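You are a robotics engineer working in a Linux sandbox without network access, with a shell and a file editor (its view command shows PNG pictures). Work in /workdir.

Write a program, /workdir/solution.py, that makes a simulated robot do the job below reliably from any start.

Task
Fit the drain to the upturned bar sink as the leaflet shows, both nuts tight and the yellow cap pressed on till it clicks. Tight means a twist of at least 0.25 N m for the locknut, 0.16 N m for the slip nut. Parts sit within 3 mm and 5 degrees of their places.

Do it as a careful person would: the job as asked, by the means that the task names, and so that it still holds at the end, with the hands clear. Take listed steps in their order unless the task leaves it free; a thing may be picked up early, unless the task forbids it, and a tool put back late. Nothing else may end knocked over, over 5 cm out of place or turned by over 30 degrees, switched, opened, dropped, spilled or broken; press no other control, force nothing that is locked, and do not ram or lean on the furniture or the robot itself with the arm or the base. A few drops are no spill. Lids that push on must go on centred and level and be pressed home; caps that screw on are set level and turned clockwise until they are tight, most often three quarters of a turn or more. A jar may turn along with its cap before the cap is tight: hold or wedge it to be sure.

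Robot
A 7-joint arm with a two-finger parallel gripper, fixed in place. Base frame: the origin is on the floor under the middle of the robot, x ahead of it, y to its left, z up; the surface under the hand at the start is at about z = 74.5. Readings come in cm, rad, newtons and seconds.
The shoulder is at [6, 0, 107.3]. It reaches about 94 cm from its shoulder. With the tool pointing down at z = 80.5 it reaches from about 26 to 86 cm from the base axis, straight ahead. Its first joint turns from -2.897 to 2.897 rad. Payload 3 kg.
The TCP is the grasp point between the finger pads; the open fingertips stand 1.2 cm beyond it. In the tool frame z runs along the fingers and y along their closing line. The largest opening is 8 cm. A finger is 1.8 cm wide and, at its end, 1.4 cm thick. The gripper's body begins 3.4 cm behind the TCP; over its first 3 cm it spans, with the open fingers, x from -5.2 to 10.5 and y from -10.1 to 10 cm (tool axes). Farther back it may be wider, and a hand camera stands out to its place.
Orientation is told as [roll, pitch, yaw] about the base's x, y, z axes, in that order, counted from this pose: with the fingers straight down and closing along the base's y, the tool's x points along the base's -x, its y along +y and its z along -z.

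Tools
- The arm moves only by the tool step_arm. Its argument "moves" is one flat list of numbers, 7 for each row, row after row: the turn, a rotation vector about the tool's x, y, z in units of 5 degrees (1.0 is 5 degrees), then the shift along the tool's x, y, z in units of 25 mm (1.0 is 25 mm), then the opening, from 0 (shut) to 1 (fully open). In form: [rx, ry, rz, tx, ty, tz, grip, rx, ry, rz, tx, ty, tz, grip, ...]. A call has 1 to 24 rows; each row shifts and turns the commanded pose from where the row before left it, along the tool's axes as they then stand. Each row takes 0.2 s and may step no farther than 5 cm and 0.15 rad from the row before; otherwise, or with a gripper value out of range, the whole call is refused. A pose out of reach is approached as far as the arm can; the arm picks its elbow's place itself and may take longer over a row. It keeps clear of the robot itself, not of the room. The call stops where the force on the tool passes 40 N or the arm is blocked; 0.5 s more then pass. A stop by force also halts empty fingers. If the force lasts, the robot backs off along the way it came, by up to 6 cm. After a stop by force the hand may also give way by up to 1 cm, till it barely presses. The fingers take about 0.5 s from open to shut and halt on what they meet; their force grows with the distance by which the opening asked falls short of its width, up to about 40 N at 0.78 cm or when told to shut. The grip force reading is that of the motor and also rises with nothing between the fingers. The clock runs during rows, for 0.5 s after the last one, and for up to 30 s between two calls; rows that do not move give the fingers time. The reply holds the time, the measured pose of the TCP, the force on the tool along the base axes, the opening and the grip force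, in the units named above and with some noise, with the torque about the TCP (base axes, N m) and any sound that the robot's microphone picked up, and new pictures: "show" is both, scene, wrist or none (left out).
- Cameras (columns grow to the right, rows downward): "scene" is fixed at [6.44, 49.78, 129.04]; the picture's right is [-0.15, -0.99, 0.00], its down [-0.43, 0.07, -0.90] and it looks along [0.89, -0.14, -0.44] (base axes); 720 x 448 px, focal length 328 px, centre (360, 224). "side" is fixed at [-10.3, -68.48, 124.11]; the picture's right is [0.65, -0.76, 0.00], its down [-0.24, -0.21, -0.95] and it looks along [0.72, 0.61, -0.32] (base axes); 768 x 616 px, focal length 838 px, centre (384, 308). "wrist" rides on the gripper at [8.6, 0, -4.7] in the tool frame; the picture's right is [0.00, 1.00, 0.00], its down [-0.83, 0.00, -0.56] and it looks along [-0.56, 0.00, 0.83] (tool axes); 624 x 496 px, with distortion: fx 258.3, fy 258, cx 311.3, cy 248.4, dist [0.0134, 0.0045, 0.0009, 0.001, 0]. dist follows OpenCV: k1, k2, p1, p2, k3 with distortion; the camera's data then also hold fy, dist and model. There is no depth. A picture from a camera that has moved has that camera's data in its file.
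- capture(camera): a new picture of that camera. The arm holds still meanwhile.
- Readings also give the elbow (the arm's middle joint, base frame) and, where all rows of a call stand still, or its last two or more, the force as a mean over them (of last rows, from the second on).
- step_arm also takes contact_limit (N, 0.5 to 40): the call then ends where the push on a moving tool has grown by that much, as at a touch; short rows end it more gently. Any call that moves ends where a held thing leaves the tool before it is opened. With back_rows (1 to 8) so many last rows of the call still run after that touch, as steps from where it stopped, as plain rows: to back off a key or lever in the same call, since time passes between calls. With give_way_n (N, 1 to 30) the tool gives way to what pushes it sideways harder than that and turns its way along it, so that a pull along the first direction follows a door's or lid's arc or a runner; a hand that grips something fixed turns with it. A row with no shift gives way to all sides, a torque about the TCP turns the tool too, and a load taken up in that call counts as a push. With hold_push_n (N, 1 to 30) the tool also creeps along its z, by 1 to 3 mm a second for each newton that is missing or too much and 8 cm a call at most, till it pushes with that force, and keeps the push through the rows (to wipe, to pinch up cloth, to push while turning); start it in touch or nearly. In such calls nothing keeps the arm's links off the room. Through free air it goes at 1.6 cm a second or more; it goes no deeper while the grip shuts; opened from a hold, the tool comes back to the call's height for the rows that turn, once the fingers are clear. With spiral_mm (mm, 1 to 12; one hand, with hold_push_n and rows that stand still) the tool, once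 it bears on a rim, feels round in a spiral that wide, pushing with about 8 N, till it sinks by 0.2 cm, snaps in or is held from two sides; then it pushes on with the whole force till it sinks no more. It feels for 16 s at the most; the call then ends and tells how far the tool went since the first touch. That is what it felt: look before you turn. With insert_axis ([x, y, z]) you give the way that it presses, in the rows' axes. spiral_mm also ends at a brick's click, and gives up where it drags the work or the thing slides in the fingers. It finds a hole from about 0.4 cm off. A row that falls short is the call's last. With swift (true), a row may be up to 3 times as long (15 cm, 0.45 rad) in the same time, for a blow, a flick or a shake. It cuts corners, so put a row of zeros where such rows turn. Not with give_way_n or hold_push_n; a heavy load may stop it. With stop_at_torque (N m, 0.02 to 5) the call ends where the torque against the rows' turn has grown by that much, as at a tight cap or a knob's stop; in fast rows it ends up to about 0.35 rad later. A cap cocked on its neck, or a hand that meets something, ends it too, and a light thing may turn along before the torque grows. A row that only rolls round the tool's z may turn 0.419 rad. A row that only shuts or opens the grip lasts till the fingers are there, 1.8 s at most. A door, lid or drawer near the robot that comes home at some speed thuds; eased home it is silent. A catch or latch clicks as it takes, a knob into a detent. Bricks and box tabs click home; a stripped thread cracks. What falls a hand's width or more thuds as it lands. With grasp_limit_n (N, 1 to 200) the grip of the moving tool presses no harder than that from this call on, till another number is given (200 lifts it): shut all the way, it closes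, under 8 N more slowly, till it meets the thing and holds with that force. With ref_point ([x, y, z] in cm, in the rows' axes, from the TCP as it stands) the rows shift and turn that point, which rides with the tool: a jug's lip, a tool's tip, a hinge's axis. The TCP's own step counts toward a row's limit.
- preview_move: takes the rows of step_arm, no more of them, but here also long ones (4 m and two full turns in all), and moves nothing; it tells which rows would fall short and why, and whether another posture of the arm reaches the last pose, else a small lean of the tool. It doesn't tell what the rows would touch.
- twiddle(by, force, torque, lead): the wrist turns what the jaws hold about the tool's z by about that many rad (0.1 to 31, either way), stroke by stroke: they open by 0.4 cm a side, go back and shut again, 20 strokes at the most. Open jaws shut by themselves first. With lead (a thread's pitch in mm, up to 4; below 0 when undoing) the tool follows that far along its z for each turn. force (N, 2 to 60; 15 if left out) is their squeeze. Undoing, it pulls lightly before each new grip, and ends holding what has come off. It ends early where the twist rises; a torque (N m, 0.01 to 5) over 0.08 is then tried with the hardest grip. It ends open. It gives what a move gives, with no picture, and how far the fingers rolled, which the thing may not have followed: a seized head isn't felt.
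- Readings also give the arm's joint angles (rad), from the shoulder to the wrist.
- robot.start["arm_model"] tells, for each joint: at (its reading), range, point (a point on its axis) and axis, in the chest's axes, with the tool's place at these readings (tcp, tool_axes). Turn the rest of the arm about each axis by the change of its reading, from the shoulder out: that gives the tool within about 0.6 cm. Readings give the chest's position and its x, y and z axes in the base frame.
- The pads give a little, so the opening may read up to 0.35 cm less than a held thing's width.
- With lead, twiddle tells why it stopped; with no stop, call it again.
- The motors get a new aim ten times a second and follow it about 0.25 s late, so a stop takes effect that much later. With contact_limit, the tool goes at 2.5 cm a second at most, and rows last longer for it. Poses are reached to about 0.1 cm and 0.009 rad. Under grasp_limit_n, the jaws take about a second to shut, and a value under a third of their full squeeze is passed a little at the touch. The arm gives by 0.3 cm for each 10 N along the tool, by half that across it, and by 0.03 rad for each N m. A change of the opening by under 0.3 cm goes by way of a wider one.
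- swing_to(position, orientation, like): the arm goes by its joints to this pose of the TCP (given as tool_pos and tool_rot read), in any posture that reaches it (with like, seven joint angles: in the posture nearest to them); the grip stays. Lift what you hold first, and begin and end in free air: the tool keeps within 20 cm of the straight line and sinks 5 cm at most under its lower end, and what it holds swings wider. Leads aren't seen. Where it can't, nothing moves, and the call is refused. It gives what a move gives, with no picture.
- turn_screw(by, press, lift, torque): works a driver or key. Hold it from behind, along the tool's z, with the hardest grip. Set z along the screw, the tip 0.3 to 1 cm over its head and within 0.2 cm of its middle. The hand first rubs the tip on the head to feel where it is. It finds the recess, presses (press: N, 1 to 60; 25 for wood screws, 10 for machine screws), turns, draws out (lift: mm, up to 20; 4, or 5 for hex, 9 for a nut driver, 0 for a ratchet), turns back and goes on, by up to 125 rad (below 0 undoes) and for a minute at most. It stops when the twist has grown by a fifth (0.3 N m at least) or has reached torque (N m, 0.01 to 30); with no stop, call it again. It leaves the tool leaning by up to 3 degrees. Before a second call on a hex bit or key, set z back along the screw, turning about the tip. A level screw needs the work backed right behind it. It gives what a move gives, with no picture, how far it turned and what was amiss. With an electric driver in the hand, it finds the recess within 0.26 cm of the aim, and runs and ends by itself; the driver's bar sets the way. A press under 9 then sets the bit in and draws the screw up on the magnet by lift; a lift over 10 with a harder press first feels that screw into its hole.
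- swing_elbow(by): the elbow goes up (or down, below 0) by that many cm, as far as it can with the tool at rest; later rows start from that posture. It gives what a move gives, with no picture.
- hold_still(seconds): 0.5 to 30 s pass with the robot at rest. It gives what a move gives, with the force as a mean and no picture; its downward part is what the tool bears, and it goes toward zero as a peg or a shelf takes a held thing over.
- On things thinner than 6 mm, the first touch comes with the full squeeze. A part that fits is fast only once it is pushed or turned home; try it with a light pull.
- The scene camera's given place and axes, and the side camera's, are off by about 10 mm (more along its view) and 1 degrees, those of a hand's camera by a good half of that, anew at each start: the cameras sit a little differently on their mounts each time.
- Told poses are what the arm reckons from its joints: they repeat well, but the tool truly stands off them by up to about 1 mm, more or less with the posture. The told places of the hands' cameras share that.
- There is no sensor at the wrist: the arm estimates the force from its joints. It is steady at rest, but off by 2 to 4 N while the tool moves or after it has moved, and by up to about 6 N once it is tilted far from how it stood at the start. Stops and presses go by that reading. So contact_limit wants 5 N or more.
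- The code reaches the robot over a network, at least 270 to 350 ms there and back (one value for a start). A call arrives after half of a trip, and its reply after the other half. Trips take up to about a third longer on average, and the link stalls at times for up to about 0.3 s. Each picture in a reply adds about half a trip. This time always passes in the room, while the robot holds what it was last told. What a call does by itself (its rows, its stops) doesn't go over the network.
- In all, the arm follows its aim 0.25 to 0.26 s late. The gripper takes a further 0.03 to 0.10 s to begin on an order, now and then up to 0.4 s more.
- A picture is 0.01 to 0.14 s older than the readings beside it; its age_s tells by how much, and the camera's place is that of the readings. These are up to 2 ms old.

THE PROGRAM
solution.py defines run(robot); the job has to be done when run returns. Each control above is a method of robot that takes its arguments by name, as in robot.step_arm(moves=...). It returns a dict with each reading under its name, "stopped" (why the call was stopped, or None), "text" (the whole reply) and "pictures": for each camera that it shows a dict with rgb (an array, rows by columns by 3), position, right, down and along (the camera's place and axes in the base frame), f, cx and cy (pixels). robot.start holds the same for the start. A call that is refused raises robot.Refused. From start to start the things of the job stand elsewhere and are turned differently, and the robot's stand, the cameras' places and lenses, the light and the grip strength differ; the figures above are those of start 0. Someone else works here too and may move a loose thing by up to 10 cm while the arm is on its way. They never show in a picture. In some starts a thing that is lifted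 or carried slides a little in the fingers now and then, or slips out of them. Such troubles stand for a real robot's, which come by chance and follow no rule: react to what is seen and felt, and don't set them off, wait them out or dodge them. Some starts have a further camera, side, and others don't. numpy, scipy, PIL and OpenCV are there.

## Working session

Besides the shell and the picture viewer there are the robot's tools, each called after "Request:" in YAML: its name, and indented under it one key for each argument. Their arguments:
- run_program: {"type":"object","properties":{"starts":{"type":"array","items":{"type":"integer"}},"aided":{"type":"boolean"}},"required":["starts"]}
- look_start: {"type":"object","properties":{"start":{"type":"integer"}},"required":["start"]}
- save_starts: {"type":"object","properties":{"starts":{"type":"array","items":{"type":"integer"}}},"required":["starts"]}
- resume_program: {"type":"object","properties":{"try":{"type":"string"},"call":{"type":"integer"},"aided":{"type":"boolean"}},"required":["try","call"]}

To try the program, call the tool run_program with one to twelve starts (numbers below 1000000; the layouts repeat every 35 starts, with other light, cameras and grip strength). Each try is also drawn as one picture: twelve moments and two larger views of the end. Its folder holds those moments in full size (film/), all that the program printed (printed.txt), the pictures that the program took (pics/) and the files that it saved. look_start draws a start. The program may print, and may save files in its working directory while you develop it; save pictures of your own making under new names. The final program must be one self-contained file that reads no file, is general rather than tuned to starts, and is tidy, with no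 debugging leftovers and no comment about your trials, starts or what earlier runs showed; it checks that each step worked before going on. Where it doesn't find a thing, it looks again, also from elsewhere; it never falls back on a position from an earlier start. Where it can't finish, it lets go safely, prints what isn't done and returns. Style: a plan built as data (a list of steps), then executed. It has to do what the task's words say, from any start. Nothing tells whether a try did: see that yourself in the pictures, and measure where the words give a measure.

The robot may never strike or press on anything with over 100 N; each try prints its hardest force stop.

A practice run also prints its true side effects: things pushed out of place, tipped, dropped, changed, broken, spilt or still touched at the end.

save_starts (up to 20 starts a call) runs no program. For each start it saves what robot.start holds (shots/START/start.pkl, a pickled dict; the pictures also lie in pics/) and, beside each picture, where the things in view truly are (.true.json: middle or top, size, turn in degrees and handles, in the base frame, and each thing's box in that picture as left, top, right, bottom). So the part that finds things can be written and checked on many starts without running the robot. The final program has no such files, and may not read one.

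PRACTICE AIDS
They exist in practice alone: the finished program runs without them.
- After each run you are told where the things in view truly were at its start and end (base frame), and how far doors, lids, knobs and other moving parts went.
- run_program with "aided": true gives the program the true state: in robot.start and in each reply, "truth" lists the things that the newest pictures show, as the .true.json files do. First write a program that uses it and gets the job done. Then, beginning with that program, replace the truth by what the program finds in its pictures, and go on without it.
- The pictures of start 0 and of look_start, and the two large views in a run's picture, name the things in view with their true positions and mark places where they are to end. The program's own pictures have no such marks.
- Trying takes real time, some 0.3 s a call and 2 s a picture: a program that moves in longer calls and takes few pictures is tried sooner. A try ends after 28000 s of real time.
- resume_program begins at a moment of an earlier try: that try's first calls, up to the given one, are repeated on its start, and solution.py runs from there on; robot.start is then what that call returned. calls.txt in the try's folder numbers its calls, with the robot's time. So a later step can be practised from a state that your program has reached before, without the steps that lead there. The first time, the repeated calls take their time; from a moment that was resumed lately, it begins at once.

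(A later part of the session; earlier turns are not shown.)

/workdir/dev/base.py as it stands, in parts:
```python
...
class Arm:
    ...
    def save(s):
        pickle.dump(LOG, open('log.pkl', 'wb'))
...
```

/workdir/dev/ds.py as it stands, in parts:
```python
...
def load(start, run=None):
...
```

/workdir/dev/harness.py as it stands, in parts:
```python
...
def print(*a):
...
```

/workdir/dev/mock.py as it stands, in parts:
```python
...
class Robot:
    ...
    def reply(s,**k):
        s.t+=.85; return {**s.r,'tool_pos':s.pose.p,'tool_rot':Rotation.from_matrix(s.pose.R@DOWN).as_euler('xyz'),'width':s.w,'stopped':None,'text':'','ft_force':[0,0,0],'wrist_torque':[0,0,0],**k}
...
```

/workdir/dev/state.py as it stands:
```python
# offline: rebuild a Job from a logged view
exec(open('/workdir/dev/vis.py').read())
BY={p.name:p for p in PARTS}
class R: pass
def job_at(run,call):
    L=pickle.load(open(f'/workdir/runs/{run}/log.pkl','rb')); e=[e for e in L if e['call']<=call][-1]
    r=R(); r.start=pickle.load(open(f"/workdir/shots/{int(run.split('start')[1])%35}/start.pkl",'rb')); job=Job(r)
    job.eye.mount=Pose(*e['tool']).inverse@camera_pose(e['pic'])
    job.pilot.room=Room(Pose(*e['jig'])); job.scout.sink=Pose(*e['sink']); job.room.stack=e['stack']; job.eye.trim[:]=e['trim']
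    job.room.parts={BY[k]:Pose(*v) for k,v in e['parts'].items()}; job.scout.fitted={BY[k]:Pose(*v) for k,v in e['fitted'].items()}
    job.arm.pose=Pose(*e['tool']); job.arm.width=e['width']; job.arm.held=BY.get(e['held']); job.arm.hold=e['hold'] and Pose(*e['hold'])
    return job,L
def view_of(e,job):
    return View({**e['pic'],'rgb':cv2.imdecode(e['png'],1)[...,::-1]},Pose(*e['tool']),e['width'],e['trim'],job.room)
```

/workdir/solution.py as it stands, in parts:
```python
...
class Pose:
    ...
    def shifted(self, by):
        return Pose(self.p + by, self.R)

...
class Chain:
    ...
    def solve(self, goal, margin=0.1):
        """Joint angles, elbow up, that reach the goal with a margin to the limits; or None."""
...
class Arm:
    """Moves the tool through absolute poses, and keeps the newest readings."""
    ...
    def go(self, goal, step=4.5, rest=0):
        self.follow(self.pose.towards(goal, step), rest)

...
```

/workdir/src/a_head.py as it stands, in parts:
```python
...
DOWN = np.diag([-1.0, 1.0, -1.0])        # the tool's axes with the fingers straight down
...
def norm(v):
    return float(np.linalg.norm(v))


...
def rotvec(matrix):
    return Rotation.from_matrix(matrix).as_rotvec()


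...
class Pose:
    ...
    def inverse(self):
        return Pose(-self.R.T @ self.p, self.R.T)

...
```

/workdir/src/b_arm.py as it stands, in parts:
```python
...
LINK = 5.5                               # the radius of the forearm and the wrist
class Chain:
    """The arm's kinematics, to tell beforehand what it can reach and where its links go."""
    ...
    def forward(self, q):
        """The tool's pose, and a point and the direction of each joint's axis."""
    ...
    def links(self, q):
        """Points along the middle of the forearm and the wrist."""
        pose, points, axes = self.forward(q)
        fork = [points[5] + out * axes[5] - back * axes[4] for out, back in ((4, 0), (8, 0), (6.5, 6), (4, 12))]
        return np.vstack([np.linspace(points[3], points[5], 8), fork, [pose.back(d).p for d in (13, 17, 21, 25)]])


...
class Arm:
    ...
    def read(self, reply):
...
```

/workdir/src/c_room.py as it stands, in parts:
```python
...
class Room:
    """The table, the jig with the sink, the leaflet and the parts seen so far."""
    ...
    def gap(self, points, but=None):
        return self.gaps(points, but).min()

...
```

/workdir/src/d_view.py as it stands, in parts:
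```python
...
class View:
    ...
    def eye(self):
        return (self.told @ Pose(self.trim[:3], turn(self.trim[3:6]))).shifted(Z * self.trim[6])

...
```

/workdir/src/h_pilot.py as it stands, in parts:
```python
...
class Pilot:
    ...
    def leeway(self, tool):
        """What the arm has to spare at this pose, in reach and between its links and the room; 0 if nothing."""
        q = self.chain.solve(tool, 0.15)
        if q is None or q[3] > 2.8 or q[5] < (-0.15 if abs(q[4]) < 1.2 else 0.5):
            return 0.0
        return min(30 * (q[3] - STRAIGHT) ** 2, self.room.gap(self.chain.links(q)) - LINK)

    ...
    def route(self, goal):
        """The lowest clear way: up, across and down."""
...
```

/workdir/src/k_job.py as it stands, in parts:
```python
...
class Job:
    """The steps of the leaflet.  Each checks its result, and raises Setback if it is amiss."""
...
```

```bash
cd /workdir; cat > dev/drift2.py <<'EOF'
exec(open('/workdir/dev/state.py').read())
import glob, sys
data=[]
for f in sorted(glob.glob('/workdir/runs/0[45]*/joints.pkl')):
    run=f.split('/')[-2]
    if not os.path.exists(f'/workdir/runs/{run}/log.pkl') or not os.path.exists(f'/workdir/runs/{run}/states.pkl'): continue
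    S=pickle.load(open(f'/workdir/runs/{run}/states.pkl','rb'))
    if len(S)<10: continue
    st=S[min(S)]['start']
    J=pickle.load(open(f,'rb')); L=pickle.load(open(f'/workdir/runs/{run}/log.pkl','rb'))
    r=R(); r.start=st; job=Job(r); idx={j[0]:k for k,j in enumerate(J)}
    P=lambda j:Pose(np.array(j[2]),Rotation.from_euler('xyz',j[3]).as_matrix()@DOWN)
    room=None
    for e in L:
        if not e['jig'] or e['held'] or 'inspect' not in e['tag'] or e['call']-1 not in idx: continue
        k=idx[e['call']-1]; a,b=J[k-1],J[k]
        if room is None: room=Room(Pose(*e['jig']))
        room.leaflet=Pose(*S[max(S)]['leaflet']); room.stack=e['stack']; room.parts={BY[k]:Pose(*v) for k,v in e['parts'].items()}
        job.pilot.room=room; job.arm.pose=P(a); job.arm.width=8
        try: path=job.pilot.route(P(b))
        except Setback: continue
        if len(path)>24: continue
        data.append((run,e['call'],job.arm.chain,a[1],b[1],[(p.p,p.R) for p in [P(a)]+path],room.gap(job.arm.chain.links(b[1]))-LINK, job.pilot.leeway(P(b))))
    if len(data)>900: break
pickle.dump([(a,b,c.__dict__|{'tool':(c.tool.p,c.tool.R)},*r) for a,b,c,*r in data],open('/tmp/drift2.pkl','wb')); print(len(data))
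EOF
time python3 dev/drift2.py
```

```text
943
real	0m46.888s
user	0m50.169s
sys	0m1.023s
```

```bash
cd /workdir; cat > dev/drift3.py <<'EOF'
exec(open('/workdir/dev/state.py').read())
D=pickle.load(open('/tmp/drift2.pkl','rb'))
def mk(d):
    c=Chain.__new__(Chain); c.__dict__=dict(d); c.tool=Pose(*d['tool']); return c
def track(c,q,poses,free=np.ones(7),pull=0,home=None):
    off=poses[0].inverse@c.forward(q)[0]
    for goal in poses[1:]:
        goal=goal@off
        for it in range(3):
            pose,points,axes=c.forward(q)
            error=np.r_[goal.p-pose.p,25*rotvec(goal.R@pose.R.T)]
            Jm=np.vstack([np.cross(axes,pose.p-points).T,25*axes.T])*free
            pinv=Jm.T@np.linalg.inv(Jm@Jm.T+0.1*np.eye(6))
            step=free*(pinv@error)
            if pull and it==0:
                g=(home-q)/free; step=step+pull*free*(g-pinv@Jm@g)
            q=np.clip(q+step,c.low,c.high)
    return q
g=np.array([(d[6],d[7]) for d in D]); print('actual link gap pct',np.percentile(g[:,0],[0,1,2,5,10,50]).round(1))
for d in sorted(D,key=lambda d:d[6])[:12]: print(d[0],d[1],round(d[6],1),round(d[7],1),d[4].round(2))
sub=D[::4]
def ev(**k):
    e=[]
    for run,call,cd,qa,qb,path,_,_ in sub:
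        c=mk(cd); q=track(c,qa,[Pose(*p) for p in path],**k)
        e.append(np.linalg.norm(c.links(q)-c.links(qb),axis=1).max())
    return np.percentile(e,[50,75,90,97,100]).round(1)
print('minnorm',ev())
c=mk(D[0][2]); print(c.low,c.high,c.at)
mid=(c.low+c.high)/2
for pull in (0.01,0.03,0.1): print('pull mid',pull,ev(pull=pull,home=mid))
for f3 in (0.5,0.15): print('f3',f3,ev(free=np.array([1,1,f3,1,1,1,1])))
EOF
time python3 dev/drift3.py
```

```text
actual link gap pct [ 0.4  4.4  6.   7.8  9.4 12.9]
040_start50 388 0.4 4.8 [ 0.22  0.94 -0.71  1.7  -0.06  0.66 -1.49]
040_start58 417 3.8 4.7 [-0.07  0.74 -0.39  1.64  0.35  0.84  1.63]
040_start52 269 3.8 4.7 [ 0.19  0.83 -0.4   1.5  -0.41  0.58 -1.78]
046_start702 216 4.0 4.0 [ 0.69  0.91  0.11  1.2  -0.75  1.17 -1.19]
041_start62 410 4.1 4.0 [-0.11  0.6  -0.36  2.09 -1.6   0.52 -0.63]
046_start706 587 4.1 4.0 [ 0.45  0.83  0.06  1.63 -1.52  0.69 -0.97]
041_start62 269 4.1 7.8 [ 0.5   0.52 -0.85  2.22  0.66  0.66  1.38]
046_start700 381 4.2 4.2 [ 0.24  0.63 -0.68  2.13 -0.43  0.53 -1.18]
040_start43 57 4.2 5.5 [ 0.92  1.08 -0.51  1.17 -0.58  0.56 -1.62]
041_start66 456 4.3 4.3 [-0.18  0.59 -0.02  1.94 -0.22  0.33 -2.67]
046_start706 66 4.5 4.4 [ 0.5   0.87 -0.22  1.66 -0.55  0.07 -2.25]
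046_start706 30 4.7 4.5 [ 0.45  1.08 -0.03  1.2  -0.43  0.32 -2.49]
minnorm [ 0.1  0.2  0.4  0.7 34.1]
[-2.86234 -1.72788 -2.86234  0.10472 -2.86234 -0.57596 -3.64774] [2.86234 1.72788 2.86234 3.03687 2.86234 3.12414 2.07694] [ 1.34373 -0.16022  0.06266  2.25671  0.01169  1.04458  1.39923]
pull mid 0.01 [ 0.2  0.4  1.   2.1 33.8]
pull mid 0.03 [ 0.5  1.1  2.1  5.1 33.3]
pull mid 0.1 [ 1.1  2.6  4.1  9.6 31.8]
f3 0.5 [ 0.7  1.5  2.6  3.8 36.2]
f3 0.15 [ 1.1  2.6  5.5  9.4 26.1]
real	0m7.785s
user	0m7.889s
sys	0m0.040s
```

```bash
cd /workdir
cat > dev/x_probe2.py <<'EOF'

def run(robot):
    import pickle
    st = pickle.load(open('/workdir/shots/23/start.pkl', 'rb'))
    class Rb:
        start = st
        def __getattr__(s, n): return getattr(robot, n)
    arm = Arm(Rb()); arm.read(robot.start)
    def show(tag):
        qp = arm.chain.solve(arm.pose, 0.05)
        print(tag, arm.reply['time'], arm.pose.p, arm.joints, 'planned', qp.round(2), 'off', np.linalg.norm(arm.chain.links(qp) - arm.chain.links(arm.joints), axis=1).max().round(1), arm.reply['elbow'], [l for l in arm.reply['text'].split('\n') if 'elbow' in l or 'stopped' in l])
    goal = arm.pose
    arm.go(goal.shifted(Z * 9)); show('up')
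    arm.read(robot.swing_elbow(by=15)); show('swung')
    arm.read(robot.swing_elbow(by=15)); show('swung')
    arm.read(robot.swing_elbow(by=-3)); show('lowered')
    arm.read(robot.swing_elbow(by=15)); show('swung')
    arm.read(robot.swing_elbow(by=-1)); show('lowered')
    p = goal.shifted(Z * 9)
    arm.read(robot.swing_to(position=p.p.tolist(), orientation=Rotation.from_matrix(p.R @ DOWN).as_euler("xyz").tolist(), like=arm.chain.solve(p).tolist())); show('swing_to')
    arm.go(goal.shifted(Z * 2)); show('down')
EOF
cat src/*.py dev/x_probe2.py > solution.py
```

```text
(no output)
```

Request:
resume_program:
  try: "055_start1003"
  call: 413

```text
start 1003: the program ran to its end; ended at 964 s after 8 calls; force stops 0; side effects: none; picture: runs/057_start1003/film.png
truly, at the start (base frame, cm): rubber gasket middle [59.5, 12.0, 76.6], turned -90.0 degrees; friction ring middle [69.0, 12.0, 76.6], turned -90.0 degrees; flanged washer middle [50.3, -42.0, 75.1], turned -83.0 degrees; tailpiece middle [73.4, -37.5, 79.9], turned -110.0 degrees; locknut middle [71.5, 20.6, 76.2], turned -23.0 degrees; slip nut middle [49.5, -12.0, 75.4], turned 165.0 degrees; test cap middle [78.4, -25.3, 76.5], turned -80.0 degrees; bar sink middle [67.0, -7.0, 82.9], turned -90.0 degrees
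truly, at the end (base frame, cm): rubber gasket middle [67.0, -7.1, 86.6], turned -94.0 degrees; friction ring middle [67.0, -7.0, 86.9], turned -93.0 degrees; tailpiece middle [67.0, -7.0, 94.4], turned -80.0 degrees; locknut middle [66.9, -7.1, 87.5], turned -40.0 degrees; slip nut middle [66.9, -7.1, 89.9], turned 164.0 degrees; test cap middle [68.9, -27.1, 76.5], turned -65.0 degrees; bar sink middle [66.9, -7.1, 82.9], turned -93.0 degrees; sink jig board middle [66.9, -7.1, 75.7], turned -90.0 degrees
up 952.5 [ 68.29 -25.07  94.96] [ 0.332  0.55  -0.744  1.874  0.223  0.665 -2.409] planned [-0.35  0.42 -0.    1.87 -0.34  0.68 -2.05] off 9.5 [28.29, 1.79, 131.08] ['elbow: [28.29, 1.79, 131.08]']
swung 954.2 [ 68.34 -25.02  94.93] [-0.079  0.438 -0.291  1.876 -0.159  0.658 -2.162] planned [-0.35  0.42 -0.    1.87 -0.35  0.68 -2.04] off 3.2 [26.29, -4.0, 132.6] ['elbow: [26.29, -4.0, 132.6]']
swung 955.3 [ 68.37 -25.01  94.94] [-0.079  0.438 -0.293  1.876 -0.157  0.658 -2.162] planned [-0.35  0.42 -0.    1.87 -0.34  0.68 -2.04] off 3.2 [26.29, -4.0, 132.6] ['elbow: [26.29, -4.0, 132.6]']
lowered 957.1 [ 68.4  -24.93  94.92] [ 0.449  0.621 -0.88   1.866  0.38   0.689 -2.506] planned [-0.35  0.42 -0.    1.87 -0.34  0.68 -2.05] off 12.1 [29.19, 4.1, 129.91] ['elbow: [29.19, 4.1, 129.91]']
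swung 958.8 [ 68.34 -25.04  94.95] [ 0.023  0.454 -0.403  1.878 -0.08   0.653 -2.213] planned [-0.35  0.42 -0.    1.87 -0.35  0.68 -2.04] off 4.6 [26.71, -2.8, 132.4] ['elbow: [26.71, -2.8, 132.4]']
lowered 960.1 [ 68.34 -25.02  94.92] [ 0.182  0.492 -0.574  1.878  0.063  0.651 -2.306] planned [-0.35  0.42 -0.    1.87 -0.34  0.68 -2.04] off 6.9 [27.5, -0.61, 131.9] ['elbow: [27.5, -0.61, 131.9]']
swing_to 962.1 [ 68.29 -25.07  94.94] [-3.490e-01  4.210e-01 -2.000e-03  1.873e+00 -3.540e-01  6.770e-01
 -2.033e+00] planned [-0.35  0.42 -0.    1.87 -0.35  0.68 -2.03] off 0.1 [25.21, -7.01, 132.8] ['elbow: [25.21, -7.01, 132.8]']
down 963.4 [ 68.28 -25.03  87.9 ] [-0.346  0.541 -0.017  1.883 -0.387  0.552 -1.993] planned [-0.36  0.54 -0.    1.89 -0.4   0.55 -1.98] off 0.2 [27.9, -8.01, 130.19] ['elbow: [27.9, -8.01, 130.19]']
```

```bash
cd /workdir; echo "MAX_TIME = 165" > dev/x_short.py; dev/build dev/x_short.py
```

```text
2021 solution.py
```

Request:
run_program:
  starts: [1004]
  aided: true

```text
start 1004: the program ran to its end; ended at 165 s after 70 calls; force stops 0; side effects: none; picture: runs/058_start1004/film.png
truly, at the start (base frame, cm): rubber gasket middle [33.6, 64.7, 76.6], turned -45.0 degrees; friction ring middle [40.3, 71.4, 76.6], turned -45.0 degrees; flanged washer middle [66.1, 47.2, 76.3], turned 78.0 degrees; tailpiece middle [42.6, 41.8, 78.7], turned 80.0 degrees; locknut middle [27.4, 74.5, 76.2], turned -151.0 degrees; slip nut middle [61.5, 28.7, 76.6], turned -78.0 degrees; test cap middle [79.9, 41.2, 76.5], turned -124.0 degrees; bar sink middle [52.3, 56.6, 82.9], turned -45.0 degrees; sink jig board middle [52.3, 56.6, 75.7], turned -45.0 degrees
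truly, at the end (base frame, cm): rubber gasket middle [29.7, 64.7, 76.4], turned -46.0 degrees; friction ring middle [40.3, 71.4, 76.6], turned -45.0 degrees; flanged washer middle [66.1, 47.2, 76.3], turned 78.0 degrees; tailpiece middle [42.6, 41.8, 78.7], turned 80.0 degrees; locknut middle [27.4, 74.5, 76.2], turned -151.0 degrees; slip nut middle [61.5, 28.7, 76.6], turned -78.0 degrees; test cap middle [69.3, 36.7, 76.5], turned -124.0 degrees; sink jig board middle [52.3, 56.6, 75.7], turned -45.0 degrees; bar sink middle [52.3, 56.6, 82.9], turned -45.0 degrees; drain leaflet middle [48.1, 97.0, 87.8], turned -43.0 degrees; cabinet floor panel middle [50.6, 54.8, 41.6], turned -45.0 degrees
ABORT
```

```bash
cd /workdir; cut -c1-200 runs/058_start1004/out.txt; paste <(sed -n '28,64p' runs/055_start1004/calls.txt) <(sed -n '28,64p' runs/058_start1004/calls.txt); ls runs/055_start1004/pics | tr '\n' ' '
```

```text
[16] calib 7 q 0.92 [52.36, 56.55, 86.05] [52.3, 56.6, 82.9] [0.16, 0.02, -0.54, 0.01, -0.01, 0.01, 0.0]
[16] leaflet ([47.49, 97.43, 0.0], -42) {'centre': [48.1, 97.0, 87.8], 'yaw': -43.0}
[16] ## Done: find the sink
[28] cands friction ring | 0.91/433 [40.31, 71.4, 76.59] tilt 1.6 ERR [0.01, -0.0, -0.01] truetilt 0
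[28] cands flanged washer | 0.78/223 [66.15, 47.13, 76.29] tilt 1.7 ERR [0.05, -0.07, -0.01] truetilt 0 | 0.49/56 [65.87, 47.02, 76.13] tilt 25.6 ERR [-0.23, -0.18, -0.17] truetilt 0
[28] cands yellow cap | 0.96/110 [79.93, 41.14, 76.58] tilt 0.1 ERR [0.03, -0.06, 0.08] truetilt 0 | 0.53/19 [52.49, 56.28, 86.94] tilt 11.5 ERR [-27.41, 15.08, 10.44] truetilt 0
[28] cands rubber gasket | 0.89/493 [33.61, 64.69, 76.57] tilt 0.4 ERR [0.01, -0.01, -0.03] truetilt 0
[28] cands slip nut | 0.79/223 [61.56, 28.69, 76.62] tilt 1.2 ERR [0.06, -0.01, 0.02] truetilt 0
[28] cands locknut | 0.84/337 [27.46, 74.5, 76.19] tilt 0.3 ERR [0.06, 0.0, -0.01] truetilt 0
[28] cands tailpiece | 0.75/139 [42.68, 41.76, 78.69] tilt 0.2 ERR [0.08, -0.04, -0.01] truetilt 0 | 0.42/4 [52.24, 56.47, 90.19] tilt 2.8 ERR [9.64, 14.67, 11.49] truetilt 0
[28] ## Done: find the parts
[28] ## Done: have the slip nut within reach
[32] inspect yellow cap q 0.92 [79.92, 41.14, 76.53] tilt 0.0 ERR [0.02, -0.06, 0.03] truetilt 0
[32] take yellow cap [79.6, 41.05, 77.27] slant 24 shallow False open 6.0 tooltilt 24
[34]   . step_ [77.65, 40.53, 81.83] F [-0.2, -1.2, -0.6] Tz -0.17 w 6.01
[38] recheck q 0.91 [79.6, 41.07, 77.28]
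[40]   . step_ [79.62, 41.04, 77.33] F [0.0, 0.2, 0.7] Tz -0.09 w 3.78
[44] hold q 0.90 [-0.41, -0.04, 1.64] [0.41, 0.01, -0.91] [69.33, 36.65, 80.41] tilt 0.2 ERR [0.03, -0.05, -0.09] truetilt 1
[46] let go yellow cap foot [69.29, 36.7, 75.66]
[47]   . step_ [68.98, 36.56, 77.21] F [0.5, 1.0, 1.0] Tz -0.05 w 5.59
[50]   . step_ [66.98, 36.0, 81.77] F [0.9, 1.2, -2.0] Tz -0.17 w 7.98
[50] ## Done: have the cap within reach
[54] inspect rubber gasket q 0.81 [33.6, 64.66, 76.62] tilt 0.0 ERR [-0.0, -0.04, 0.02] truetilt 0
[54] take rubber gasket [33.62, 67.24, 77.84] slant 0.0 shallow True open 1.4 tooltilt 0
[56]   . step_ [33.66, 67.23, 82.83] F [1.0, -0.3, -1.5] Tz 0.0 w 1.39
[62] recheck q 0.84 [33.62, 67.27, 77.84]
[63]   . step_ [33.57, 67.29, 77.87] F [1.2, 0.3, -0.2] Tz 0.02 w 1.39 TOUCH
[65]   . step_ [33.59, 67.31, 77.87] F [0.7, -0.1, 2.1] Tz 0.0 w 0.57
[68] let go rubber gasket foot [29.73, 64.77, 76.52]
[69]   . step_ [29.72, 67.33, 77.8] F [0.6, 0.6, 0.0] Tz -0.06 w 1.57
[70] ABORT
[70] END sim 165 s, cpu 45 s, pics 21
28 64.9 s capture	28 62.1 s capture
29 97.6 s step_arm	29 94.7 s step_arm
30 98.0 s capture	30 95.1 s capture
31 101.4 s step_arm	31 98.4 s step_arm
32 101.8 s capture	32 98.8 s capture
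33 105.8 s step_arm	33 102.3 s step_arm
34 107.4 s step_arm	34 104.0 s step_arm
35 107.8 s capture	35 104.4 s capture
36 109.3 s step_arm	36 106.0 s step_arm
37 110.4 s step_arm	37 107.1 s step_arm
38 111.5 s step_arm	38 108.2 s step_arm
39 112.6 s step_arm	39 111.1 s step_arm
40 113.7 s step_arm	40 114.0 s step_arm
41 116.6 s step_arm	41 115.3 s step_arm
42 119.5 s step_arm	42 116.8 s step_arm
43 120.8 s step_arm	43 119.3 s step_arm
44 122.3 s step_arm	44 119.7 s capture
45 125.0 s step_arm	45 121.4 s step_arm
46 125.4 s capture	46 123.3 s step_arm
47 127.1 s step_arm	47 125.2 s step_arm
48 128.8 s step_arm	48 126.8 s step_arm
49 129.9 s step_arm	49 128.1 s step_arm
50 131.6 s step_arm	50 129.4 s step_arm
51 132.9 s step_arm	51 134.6 s step_arm
52 134.2 s step_arm	52 134.9 s capture
53 138.8 s step_arm	53 138.3 s step_arm
54 139.1 s capture	54 138.7 s capture
55 141.6 s step_arm	55 143.4 s step_arm
56 143.3 s step_arm	56 145.1 s step_arm
57 145.1 s step_arm	57 145.4 s capture
58 146.4 s step_arm	58 147.2 s step_arm
59 147.7 s step_arm	59 148.2 s step_arm
60 148.9 s step_arm	60 149.3 s step_arm
61 150.0 s step_arm	61 150.5 s step_arm
62 154.9 s step_arm	62 151.7 s step_arm
63 155.3 s capture	63 153.9 s step_arm
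64 159.7 s step_arm	64 155.1 s step_arm
000_scene.json 000_scene.png 000_side.json 000_side.png 000_wrist.json 000_wrist.png 002_wrist.json 002_wrist.png 005_wrist.json 005_wrist.png 007_wrist.json 007_wrist.png 010_wrist.json 010_wrist.png 013_wrist.json 013_wrist.png 015_wrist.json 015_wrist.png 018_wrist.json 018_wrist.png 021_wrist.json 021_wrist.png 024_wrist.json 024_wrist.png 026_wrist.json 026_wrist.png 029_wrist.json 029_wrist.png 031_wrist.json 031_wrist.png 034_wrist.json 034_wrist.png 036_wrist.json 036_wrist.png 039_wrist.json 039_wrist.png 041_wrist.json 041_wrist.png 045_wrist.json 045_wrist.png 058_wrist.json 058_wrist.png 068_wrist.json 068_wrist.png 079_wrist.json 079_wrist.png 082_wrist.json 082_wrist.png 085_wrist.json 085_wrist.png 105_wrist.json 105_wrist.png 107_wrist.json 107_wrist.png 111_wrist.json 111_wrist.png 123_wrist.json 123_wrist.png 133_wrist.json 133_wrist.png 136_wrist.json 136_wrist.png 138_wrist.json 138_wrist.png 140_wrist.json 140_wrist.png 145_wrist.json 145_wrist.png 157_wrist.json 157_wrist.png 170_wrist.json 170_wrist.png 172_wrist.json 172_wrist.png 175_wrist.json 175_wrist.png 178_wrist.json 178_wrist.png 181_wrist.json 181_wrist.png 190_wrist.json 190_wrist.png 200_wrist.json 200_wrist.png 204_wrist.json 204_wrist.png 206_wrist.json 206_wrist.png 229_wrist.json 229_wrist.png 231_wrist.json 231_wrist.png 234_wrist.json 234_wrist.png 236_wrist.json 236_wrist.png 240_wrist.json 240_wrist.png 244_wrist.json 244_wrist.png 246_wrist.json 246_wrist.png 249_wrist.json 249_wrist.png 251_wrist.json 251_wrist.png 253_wrist.json 253_wrist.png 257_wrist.json 257_wrist.png 272_wrist.json 272_wrist.png 274_wrist.json 274_wrist.png 276_wrist.json 276_wrist.png 279_wrist.json 279_wrist.png 281_wrist.json 281_wrist.png 285_wrist.json 285_wrist.png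 297_wrist.json 297_wrist.png 309_wrist.json 309_wrist.png 311_wrist.json 311_wrist.png 313_wrist.json 313_wrist.png 316_wrist.json 316_wrist.png 319_wrist.json 319_wrist.png 326_wrist.json 326_wrist.png 339_wrist.json 339_wrist.png 341_wrist.json 341_wrist.png 343_wrist.json 343_wrist.png 345_wrist.json 345_wrist.png 348_wrist.json 348_wrist.png 360_wrist.json 360_wrist.png 372_wrist.json 372_wrist.png 375_wrist.json 375_wrist.png 377_wrist.json 377_wrist.png 379_wrist.json 379_wrist.png 557_wrist.json 557_wrist.png 560_wrist.json 560_wrist.png 563_wrist.json 563_wrist.png 565_wrist.json 565_wrist.png 567_wrist.json 567_wrist.png 569_wrist.json 569_wrist.png 571_wrist.json 571_wrist.png 573_wrist.json 573_wrist.png 575_wrist.json 575_wrist.png 577_wrist.json 577_wrist.png 579_wrist.json 579_wrist.png 581_wrist.json 581_wrist.png 583_wrist.json 583_wrist.png 586_wrist.json 586_wrist.png 595_wrist.json 595_wrist.png 607_wrist.json 607_wrist.png 609_wrist.json 609_wrist.png 611_wrist.json 611_wrist.png 629_wrist.json 629_wrist.png 632_wrist.json 632_wrist.png 
```

```bash
cd /workdir; cat > dev/x_probe3.py <<'EOF'

def run(robot):
    r = robot.start
    print(r['text'])
    print(robot.hold_still(seconds=0.5)['text'])
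    from PIL import Image
    for cam in ('wrist', 'scene'):
        Image.fromarray(robot.capture(camera=cam)['pictures'][cam]['rgb']).save(f'probe_{cam}.png')
EOF
cat src/*.py dev/x_probe3.py > solution.py; python3 - <<'EOF'
from PIL import Image
ims=[Image.open(f'/workdir/runs/055_start1004/pics/{n}_wrist.png') for n in ('045','058','068')]
W=sum(i.width for i in ims); H=max(i.height for i in ims)
m=Image.new('RGB',(W,H)); x=0
for i in ims: m.paste(i,(x,0)); x+=i.width
m.save('/tmp/m.png')
EOF
for n in 045 058 068; do cut -c1-140 runs/055_start1004/pics/${n}_wrist.json; echo; done
```

```text
{"position": [83.33, 42.12, 89.64], "right": [0.2617, -0.9652, -0.0019], "down": [-0.9503, -0.2581, 0.1741], "along": [-0.1685, -0.0438, -0.

{"position": [74.72, 38.2, 89.07], "right": [0.2548, -0.967, 0.0014], "down": [-0.951, -0.2503, 0.1815], "along": [-0.1751, -0.0476, -0.9833

{"position": [53.78, 27.73, 87.99], "right": [-0.8663, -0.4997, -0.0014], "down": [-0.4927, 0.8537, 0.1683], "along": [-0.083, 0.1465, -0.98
```

View /tmp/m.png

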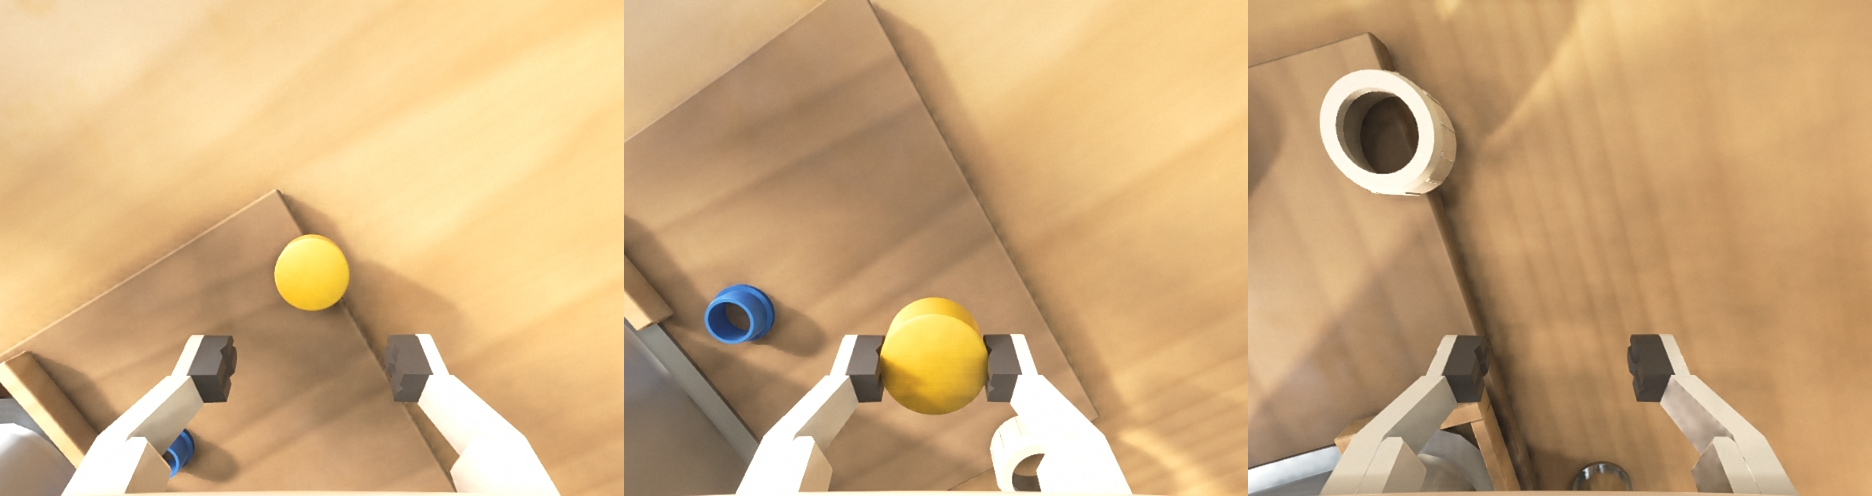

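Request:
resume_program:
  try: "055_start1004"
  call: 48

```text
start 1004: the program ran to its end; ended at 132 s after 3 calls; force stops 0; side effects: drain cap is still touched; picture: runs/059_start1004/film.png
truly, at the start (base frame, cm): rubber gasket middle [33.6, 64.7, 76.6], turned -45.0 degrees; friction ring middle [40.3, 71.4, 76.6], turned -45.0 degrees; flanged washer middle [66.1, 47.2, 76.3], turned 78.0 degrees; tailpiece middle [42.6, 41.8, 78.7], turned 80.0 degrees; locknut middle [27.4, 74.5, 76.2], turned -151.0 degrees; slip nut middle [61.5, 28.7, 76.6], turned -78.0 degrees; test cap middle [79.9, 41.2, 76.5], turned -124.0 degrees; bar sink middle [52.3, 56.6, 82.9], turned -45.0 degrees; sink jig board middle [52.3, 56.6, 75.7], turned -45.0 degrees
truly, at the end (base frame, cm): rubber gasket middle [33.6, 64.7, 76.6], turned -45.0 degrees; friction ring middle [40.3, 71.4, 76.6], turned -45.0 degrees; flanged washer middle [66.1, 47.2, 76.3], turned 78.0 degrees; tailpiece middle [42.6, 41.8, 78.7], turned 80.0 degrees; locknut middle [27.4, 74.5, 76.2], turned -151.0 degrees; slip nut middle [61.5, 28.7, 76.6], turned -78.0 degrees; test cap middle [69.3, 36.7, 76.6], turned -123.0 degrees; sink jig board middle [52.3, 56.6, 75.7], turned -45.0 degrees; bar sink middle [52.3, 56.6, 82.9], turned -45.0 degrees; short toe board middle [76.4, 29.0, 44.7], turned 45.0 degrees; cabinet leg middle [57.1, 31.7, 44.1], turned -45.0 degrees; screw foot middle [62.6, 26.2, 42.6], turned -45.0 degrees; cabinet floor panel middle [50.6, 54.8, 41.6], turned -45.0 degrees
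time: 128.8
tool_pos: [68.97, 36.67, 77.22]
tool_rot: [0.002, 0.417, -2.882]
ft_force: [0.9, 2.5, 1.9]
wrist_torque: [-0.28, 0.02, -0.05]
width: 3.79
grasp_force: 26.4
joint angles: [0.555, 0.876, -0.056, 1.698, -0.382, 0.178, -2.51]
elbow: [31.28, 15.2, 121.2]
joints allow a turn about the tool's z of: [5.585, -1.571]
chest position: [0.01, -0.03, 107.31]
chest axes: [[1.0, 0.0, 0.0001], [0.0, 1.0, 0.0], [-0.0001, 0.0, 1.0]]
time: 130.1
tool_pos: [68.97, 36.66, 77.22]
tool_rot: [0.002, 0.417, -2.882]
ft_force: [0.6, 2.3, 1.6]
mean force: [0.66, 2.37, 1.62]
wrist_torque: [-0.28, -0.01, -0.05]
width: 3.79
grasp_force: 26.7
joint angles: [0.557, 0.876, -0.056, 1.698, -0.382, 0.178, -2.51]
elbow: [31.28, 15.2, 121.2]
chest position: [0.01, -0.03, 107.31]
chest axes: [[1.0, 0.0, 0.0001], [0.0, 1.0, 0.0], [-0.0001, 0.0, 1.0]]
```

Request:
resume_program:
  try: "055_start1004"
  call: 49

```text
start 1004: the program ran to its end; ended at 133 s after 3 calls; force stops 1, the hardest at 40 N; side effects: none; picture: runs/060_start1004/film.png
truly, at the start (base frame, cm): rubber gasket middle [33.6, 64.7, 76.6], turned -45.0 degrees; friction ring middle [40.3, 71.4, 76.6], turned -45.0 degrees; flanged washer middle [66.1, 47.2, 76.3], turned 78.0 degrees; tailpiece middle [42.6, 41.8, 78.7], turned 80.0 degrees; locknut middle [27.4, 74.5, 76.2], turned -151.0 degrees; slip nut middle [61.5, 28.7, 76.6], turned -78.0 degrees; test cap middle [79.9, 41.2, 76.5], turned -124.0 degrees; bar sink middle [52.3, 56.6, 82.9], turned -45.0 degrees; sink jig board middle [52.3, 56.6, 75.7], turned -45.0 degrees
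truly, at the end (base frame, cm): rubber gasket middle [33.6, 64.7, 76.6], turned -45.0 degrees; flanged washer middle [66.1, 47.2, 76.3], turned 78.0 degrees; tailpiece middle [42.6, 41.8, 78.7], turned 80.0 degrees; locknut middle [27.4, 74.5, 76.2], turned -151.0 degrees; slip nut middle [61.5, 28.7, 76.6], turned -78.0 degrees; test cap middle [69.3, 36.7, 76.5], turned -123.0 degrees; sink jig board middle [52.3, 56.6, 75.7], turned -45.0 degrees; bar sink middle [52.3, 56.6, 82.9], turned -45.0 degrees; short toe board middle [76.4, 29.0, 44.7], turned 45.0 degrees; cabinet leg middle [57.1, 31.7, 44.1], turned -45.0 degrees; screw foot middle [62.6, 26.2, 42.6], turned -45.0 degrees; cabinet floor panel middle [50.6, 54.8, 41.6], turned -45.0 degrees
time: 129.9
tool_pos: [68.94, 36.58, 77.17]
tool_rot: [0.002, 0.417, -2.882]
ft_force: [0.2, -0.8, 1.1]
mean force: [-0.65, 1.2, 3.28]
wrist_torque: [-0.03, 0.09, -0.01]
width: 5.28
grasp_force: 0.0
joint angles: [0.555, 0.876, -0.056, 1.7, -0.382, 0.175, -2.51]
elbow: [31.39, 15.2, 121.2]
joints allow a turn about the tool's z of: [5.585, -1.571]
chest position: [0.02, -0.03, 107.31]
chest axes: [[1.0, 0.0, 0.0], [0.0, 1.0, 0.0], [0.0, 0.0, 1.0]]
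stops so far: 1, the hardest at 40 N
stopped in row 1: the force on the tool passed its limit at 40 N (the readings are from after the stop); the commanded pose is now the measured one
time: 131.3
tool_pos: [68.94, 36.57, 77.17]
tool_rot: [0.0, 0.417, -2.88]
ft_force: [0.3, -0.2, -0.4]
mean force: [0.6, -0.16, 0.01]
wrist_torque: [-0.14, 0.04, -0.04]
width: 5.29
grasp_force: 0.2
joint angles: [0.553, 0.876, -0.054, 1.702, -0.382, 0.175, -2.512]
elbow: [31.38, 15.11, 121.23]
chest position: [0.02, -0.03, 107.31]
chest axes: [[1.0, 0.0, 0.0], [0.0, 1.0, 0.0], [0.0, 0.0, 1.0]]
stops so far: 1, the hardest at 40 N
```

```bash
cd /workdir; grep -h -o "stopped in row [0-9]*: [^;]*" runs/*/out.txt runs/*/printed.txt 2>/dev/null | sed 's/row [0-9]*//; s/[0-9]\+ N/X N/' | cut -c1-110 | sort | uniq -c | sort -rn | head -20; grep -l "blocked" runs/*/out.txt runs/*/printed.txt 2>/dev/null; grep -h "leant" runs/*/out.txt | cut -c1-220 | head -20; grep -c leant runs/*/out.txt | grep -v ':0'
```

```text
    129 stopped in : TOUCH
    117 stopped in : the torque grew by the amount asked
     71 stopped in : the force on the tool passed its limit at X N (the readings are from after the stop)
     60 stopped in : the held thing left the tool
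     32 stopped in : the arm was blocked (forearm on something outside)
      6 stopped in : the force on the tool changed by as much as was asked
      3 stopped in : the arm was blocked
runs/027_start20/out.txt
runs/032_start20/out.txt
runs/032_start20/printed.txt
runs/055_start1003/printed.txt
runs/056_start1003/printed.txt
[29]   . step_ [77.03, 44.87, 83.34] F [0.8, 1.0, -0.4] Tz -0.25 w 8.02 the forearm leant on something, up to 12 N stopped in row 8: the arm was blocked; the commanded pose is now the measured one
[30]   . step_ [77.08, 44.84, 83.37] F [1.2, 1.7, 0.0] Tz -0.37 w 8.02 the forearm leant on something, up to 4 N
[32]   . step_ [77.18, 44.85, 83.48] F [0.2, 1.0, -0.8] Tz -0.12 w 8.02 the forearm leant on something, up to 24 N stopped in row 4: the arm was blocked (forearm on something outside); the commanded pose is now the measu
[35]   . step_ [77.73, 45.22, 84.06] F [-0.3, 0.6, -0.4] Tz -0.28 w 8.02 the forearm leant on something, up to 33 N hardest press of base, trunk or arm so far: 31 N stopped in row 5: the arm was blocked (forearm on somet
[36]   . step_ [77.73, 45.22, 84.05] F [0.2, 0.8, 0.0] Tz -0.3 w 8.02 the forearm leant on something, up to 15 N hardest press of base, trunk or arm so far: 31 N
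[37]   . step_ [77.73, 45.22, 84.05] F [0.3, 0.7, 0.1] Tz -0.29 w 8.02 the forearm leant on something, up to 13 N hardest press of base, trunk or arm so far: 31 N
[38]   . step_ [77.78, 45.44, 84.19] F [0.0, 0.1, 0.0] Tz -0.33 w 8.02 the forearm leant on something, up to 39 N hardest press of base, trunk or arm so far: 37 N stopped in row 4: the arm was blocked (forearm on somethi
[39]   . step_ [77.77, 45.42, 84.18] F [-0.6, 0.4, -1.5] Tz -0.32 w 8.02 the forearm leant on something, up to 7 N hardest press of base, trunk or arm so far: 37 N
[40]   . step_ [77.77, 45.42, 84.18] F [-0.5, 0.5, -1.6] Tz -0.34 w 8.02 the forearm leant on something, up to 5 N hardest press of base, trunk or arm so far: 37 N
[41]   . step_ [77.76, 45.41, 84.2] F [0.2, 0.4, -1.3] Tz -0.38 w 8.02 the forearm leant on something, up to 18 N hardest press of base, trunk or arm so far: 37 N stopped in row 4: the arm was blocked (forearm on somethi
[44]   . step_ [77.88, 45.48, 84.26] F [-0.4, 1.0, -2.1] Tz -0.31 w 8.02 the forearm leant on something, up to 41 N hardest press of base, trunk or arm so far: 41 N stopped in row 5: the arm was blocked (forearm on somet
[45]   . step_ [77.9, 45.46, 84.26] F [0.0, 0.9, -1.3] Tz -0.24 w 8.02 the forearm leant on something, up to 7 N hardest press of base, trunk or arm so far: 41 N
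[46]   . step_ [77.9, 45.46, 84.26] F [0.0, 0.7, -1.1] Tz -0.22 w 8.02 the forearm leant on something, up to 6 N hardest press of base, trunk or arm so far: 41 N
[47]   . step_ [77.86, 45.4, 84.16] F [0.3, 1.1, -0.3] Tz -0.27 w 8.02 the forearm leant on something, up to 23 N hardest press of base, trunk or arm so far: 41 N stopped in row 4: the arm was blocked (forearm on somethi
[50]   . step_ [77.85, 45.53, 84.21] F [-0.1, 1.6, -1.0] Tz -0.42 w 8.02 the forearm leant on something, up to 34 N hardest press of base, trunk or arm so far: 41 N stopped in row 4: the arm was blocked (forearm on somet
runs/032_start20/out.txt:15
```

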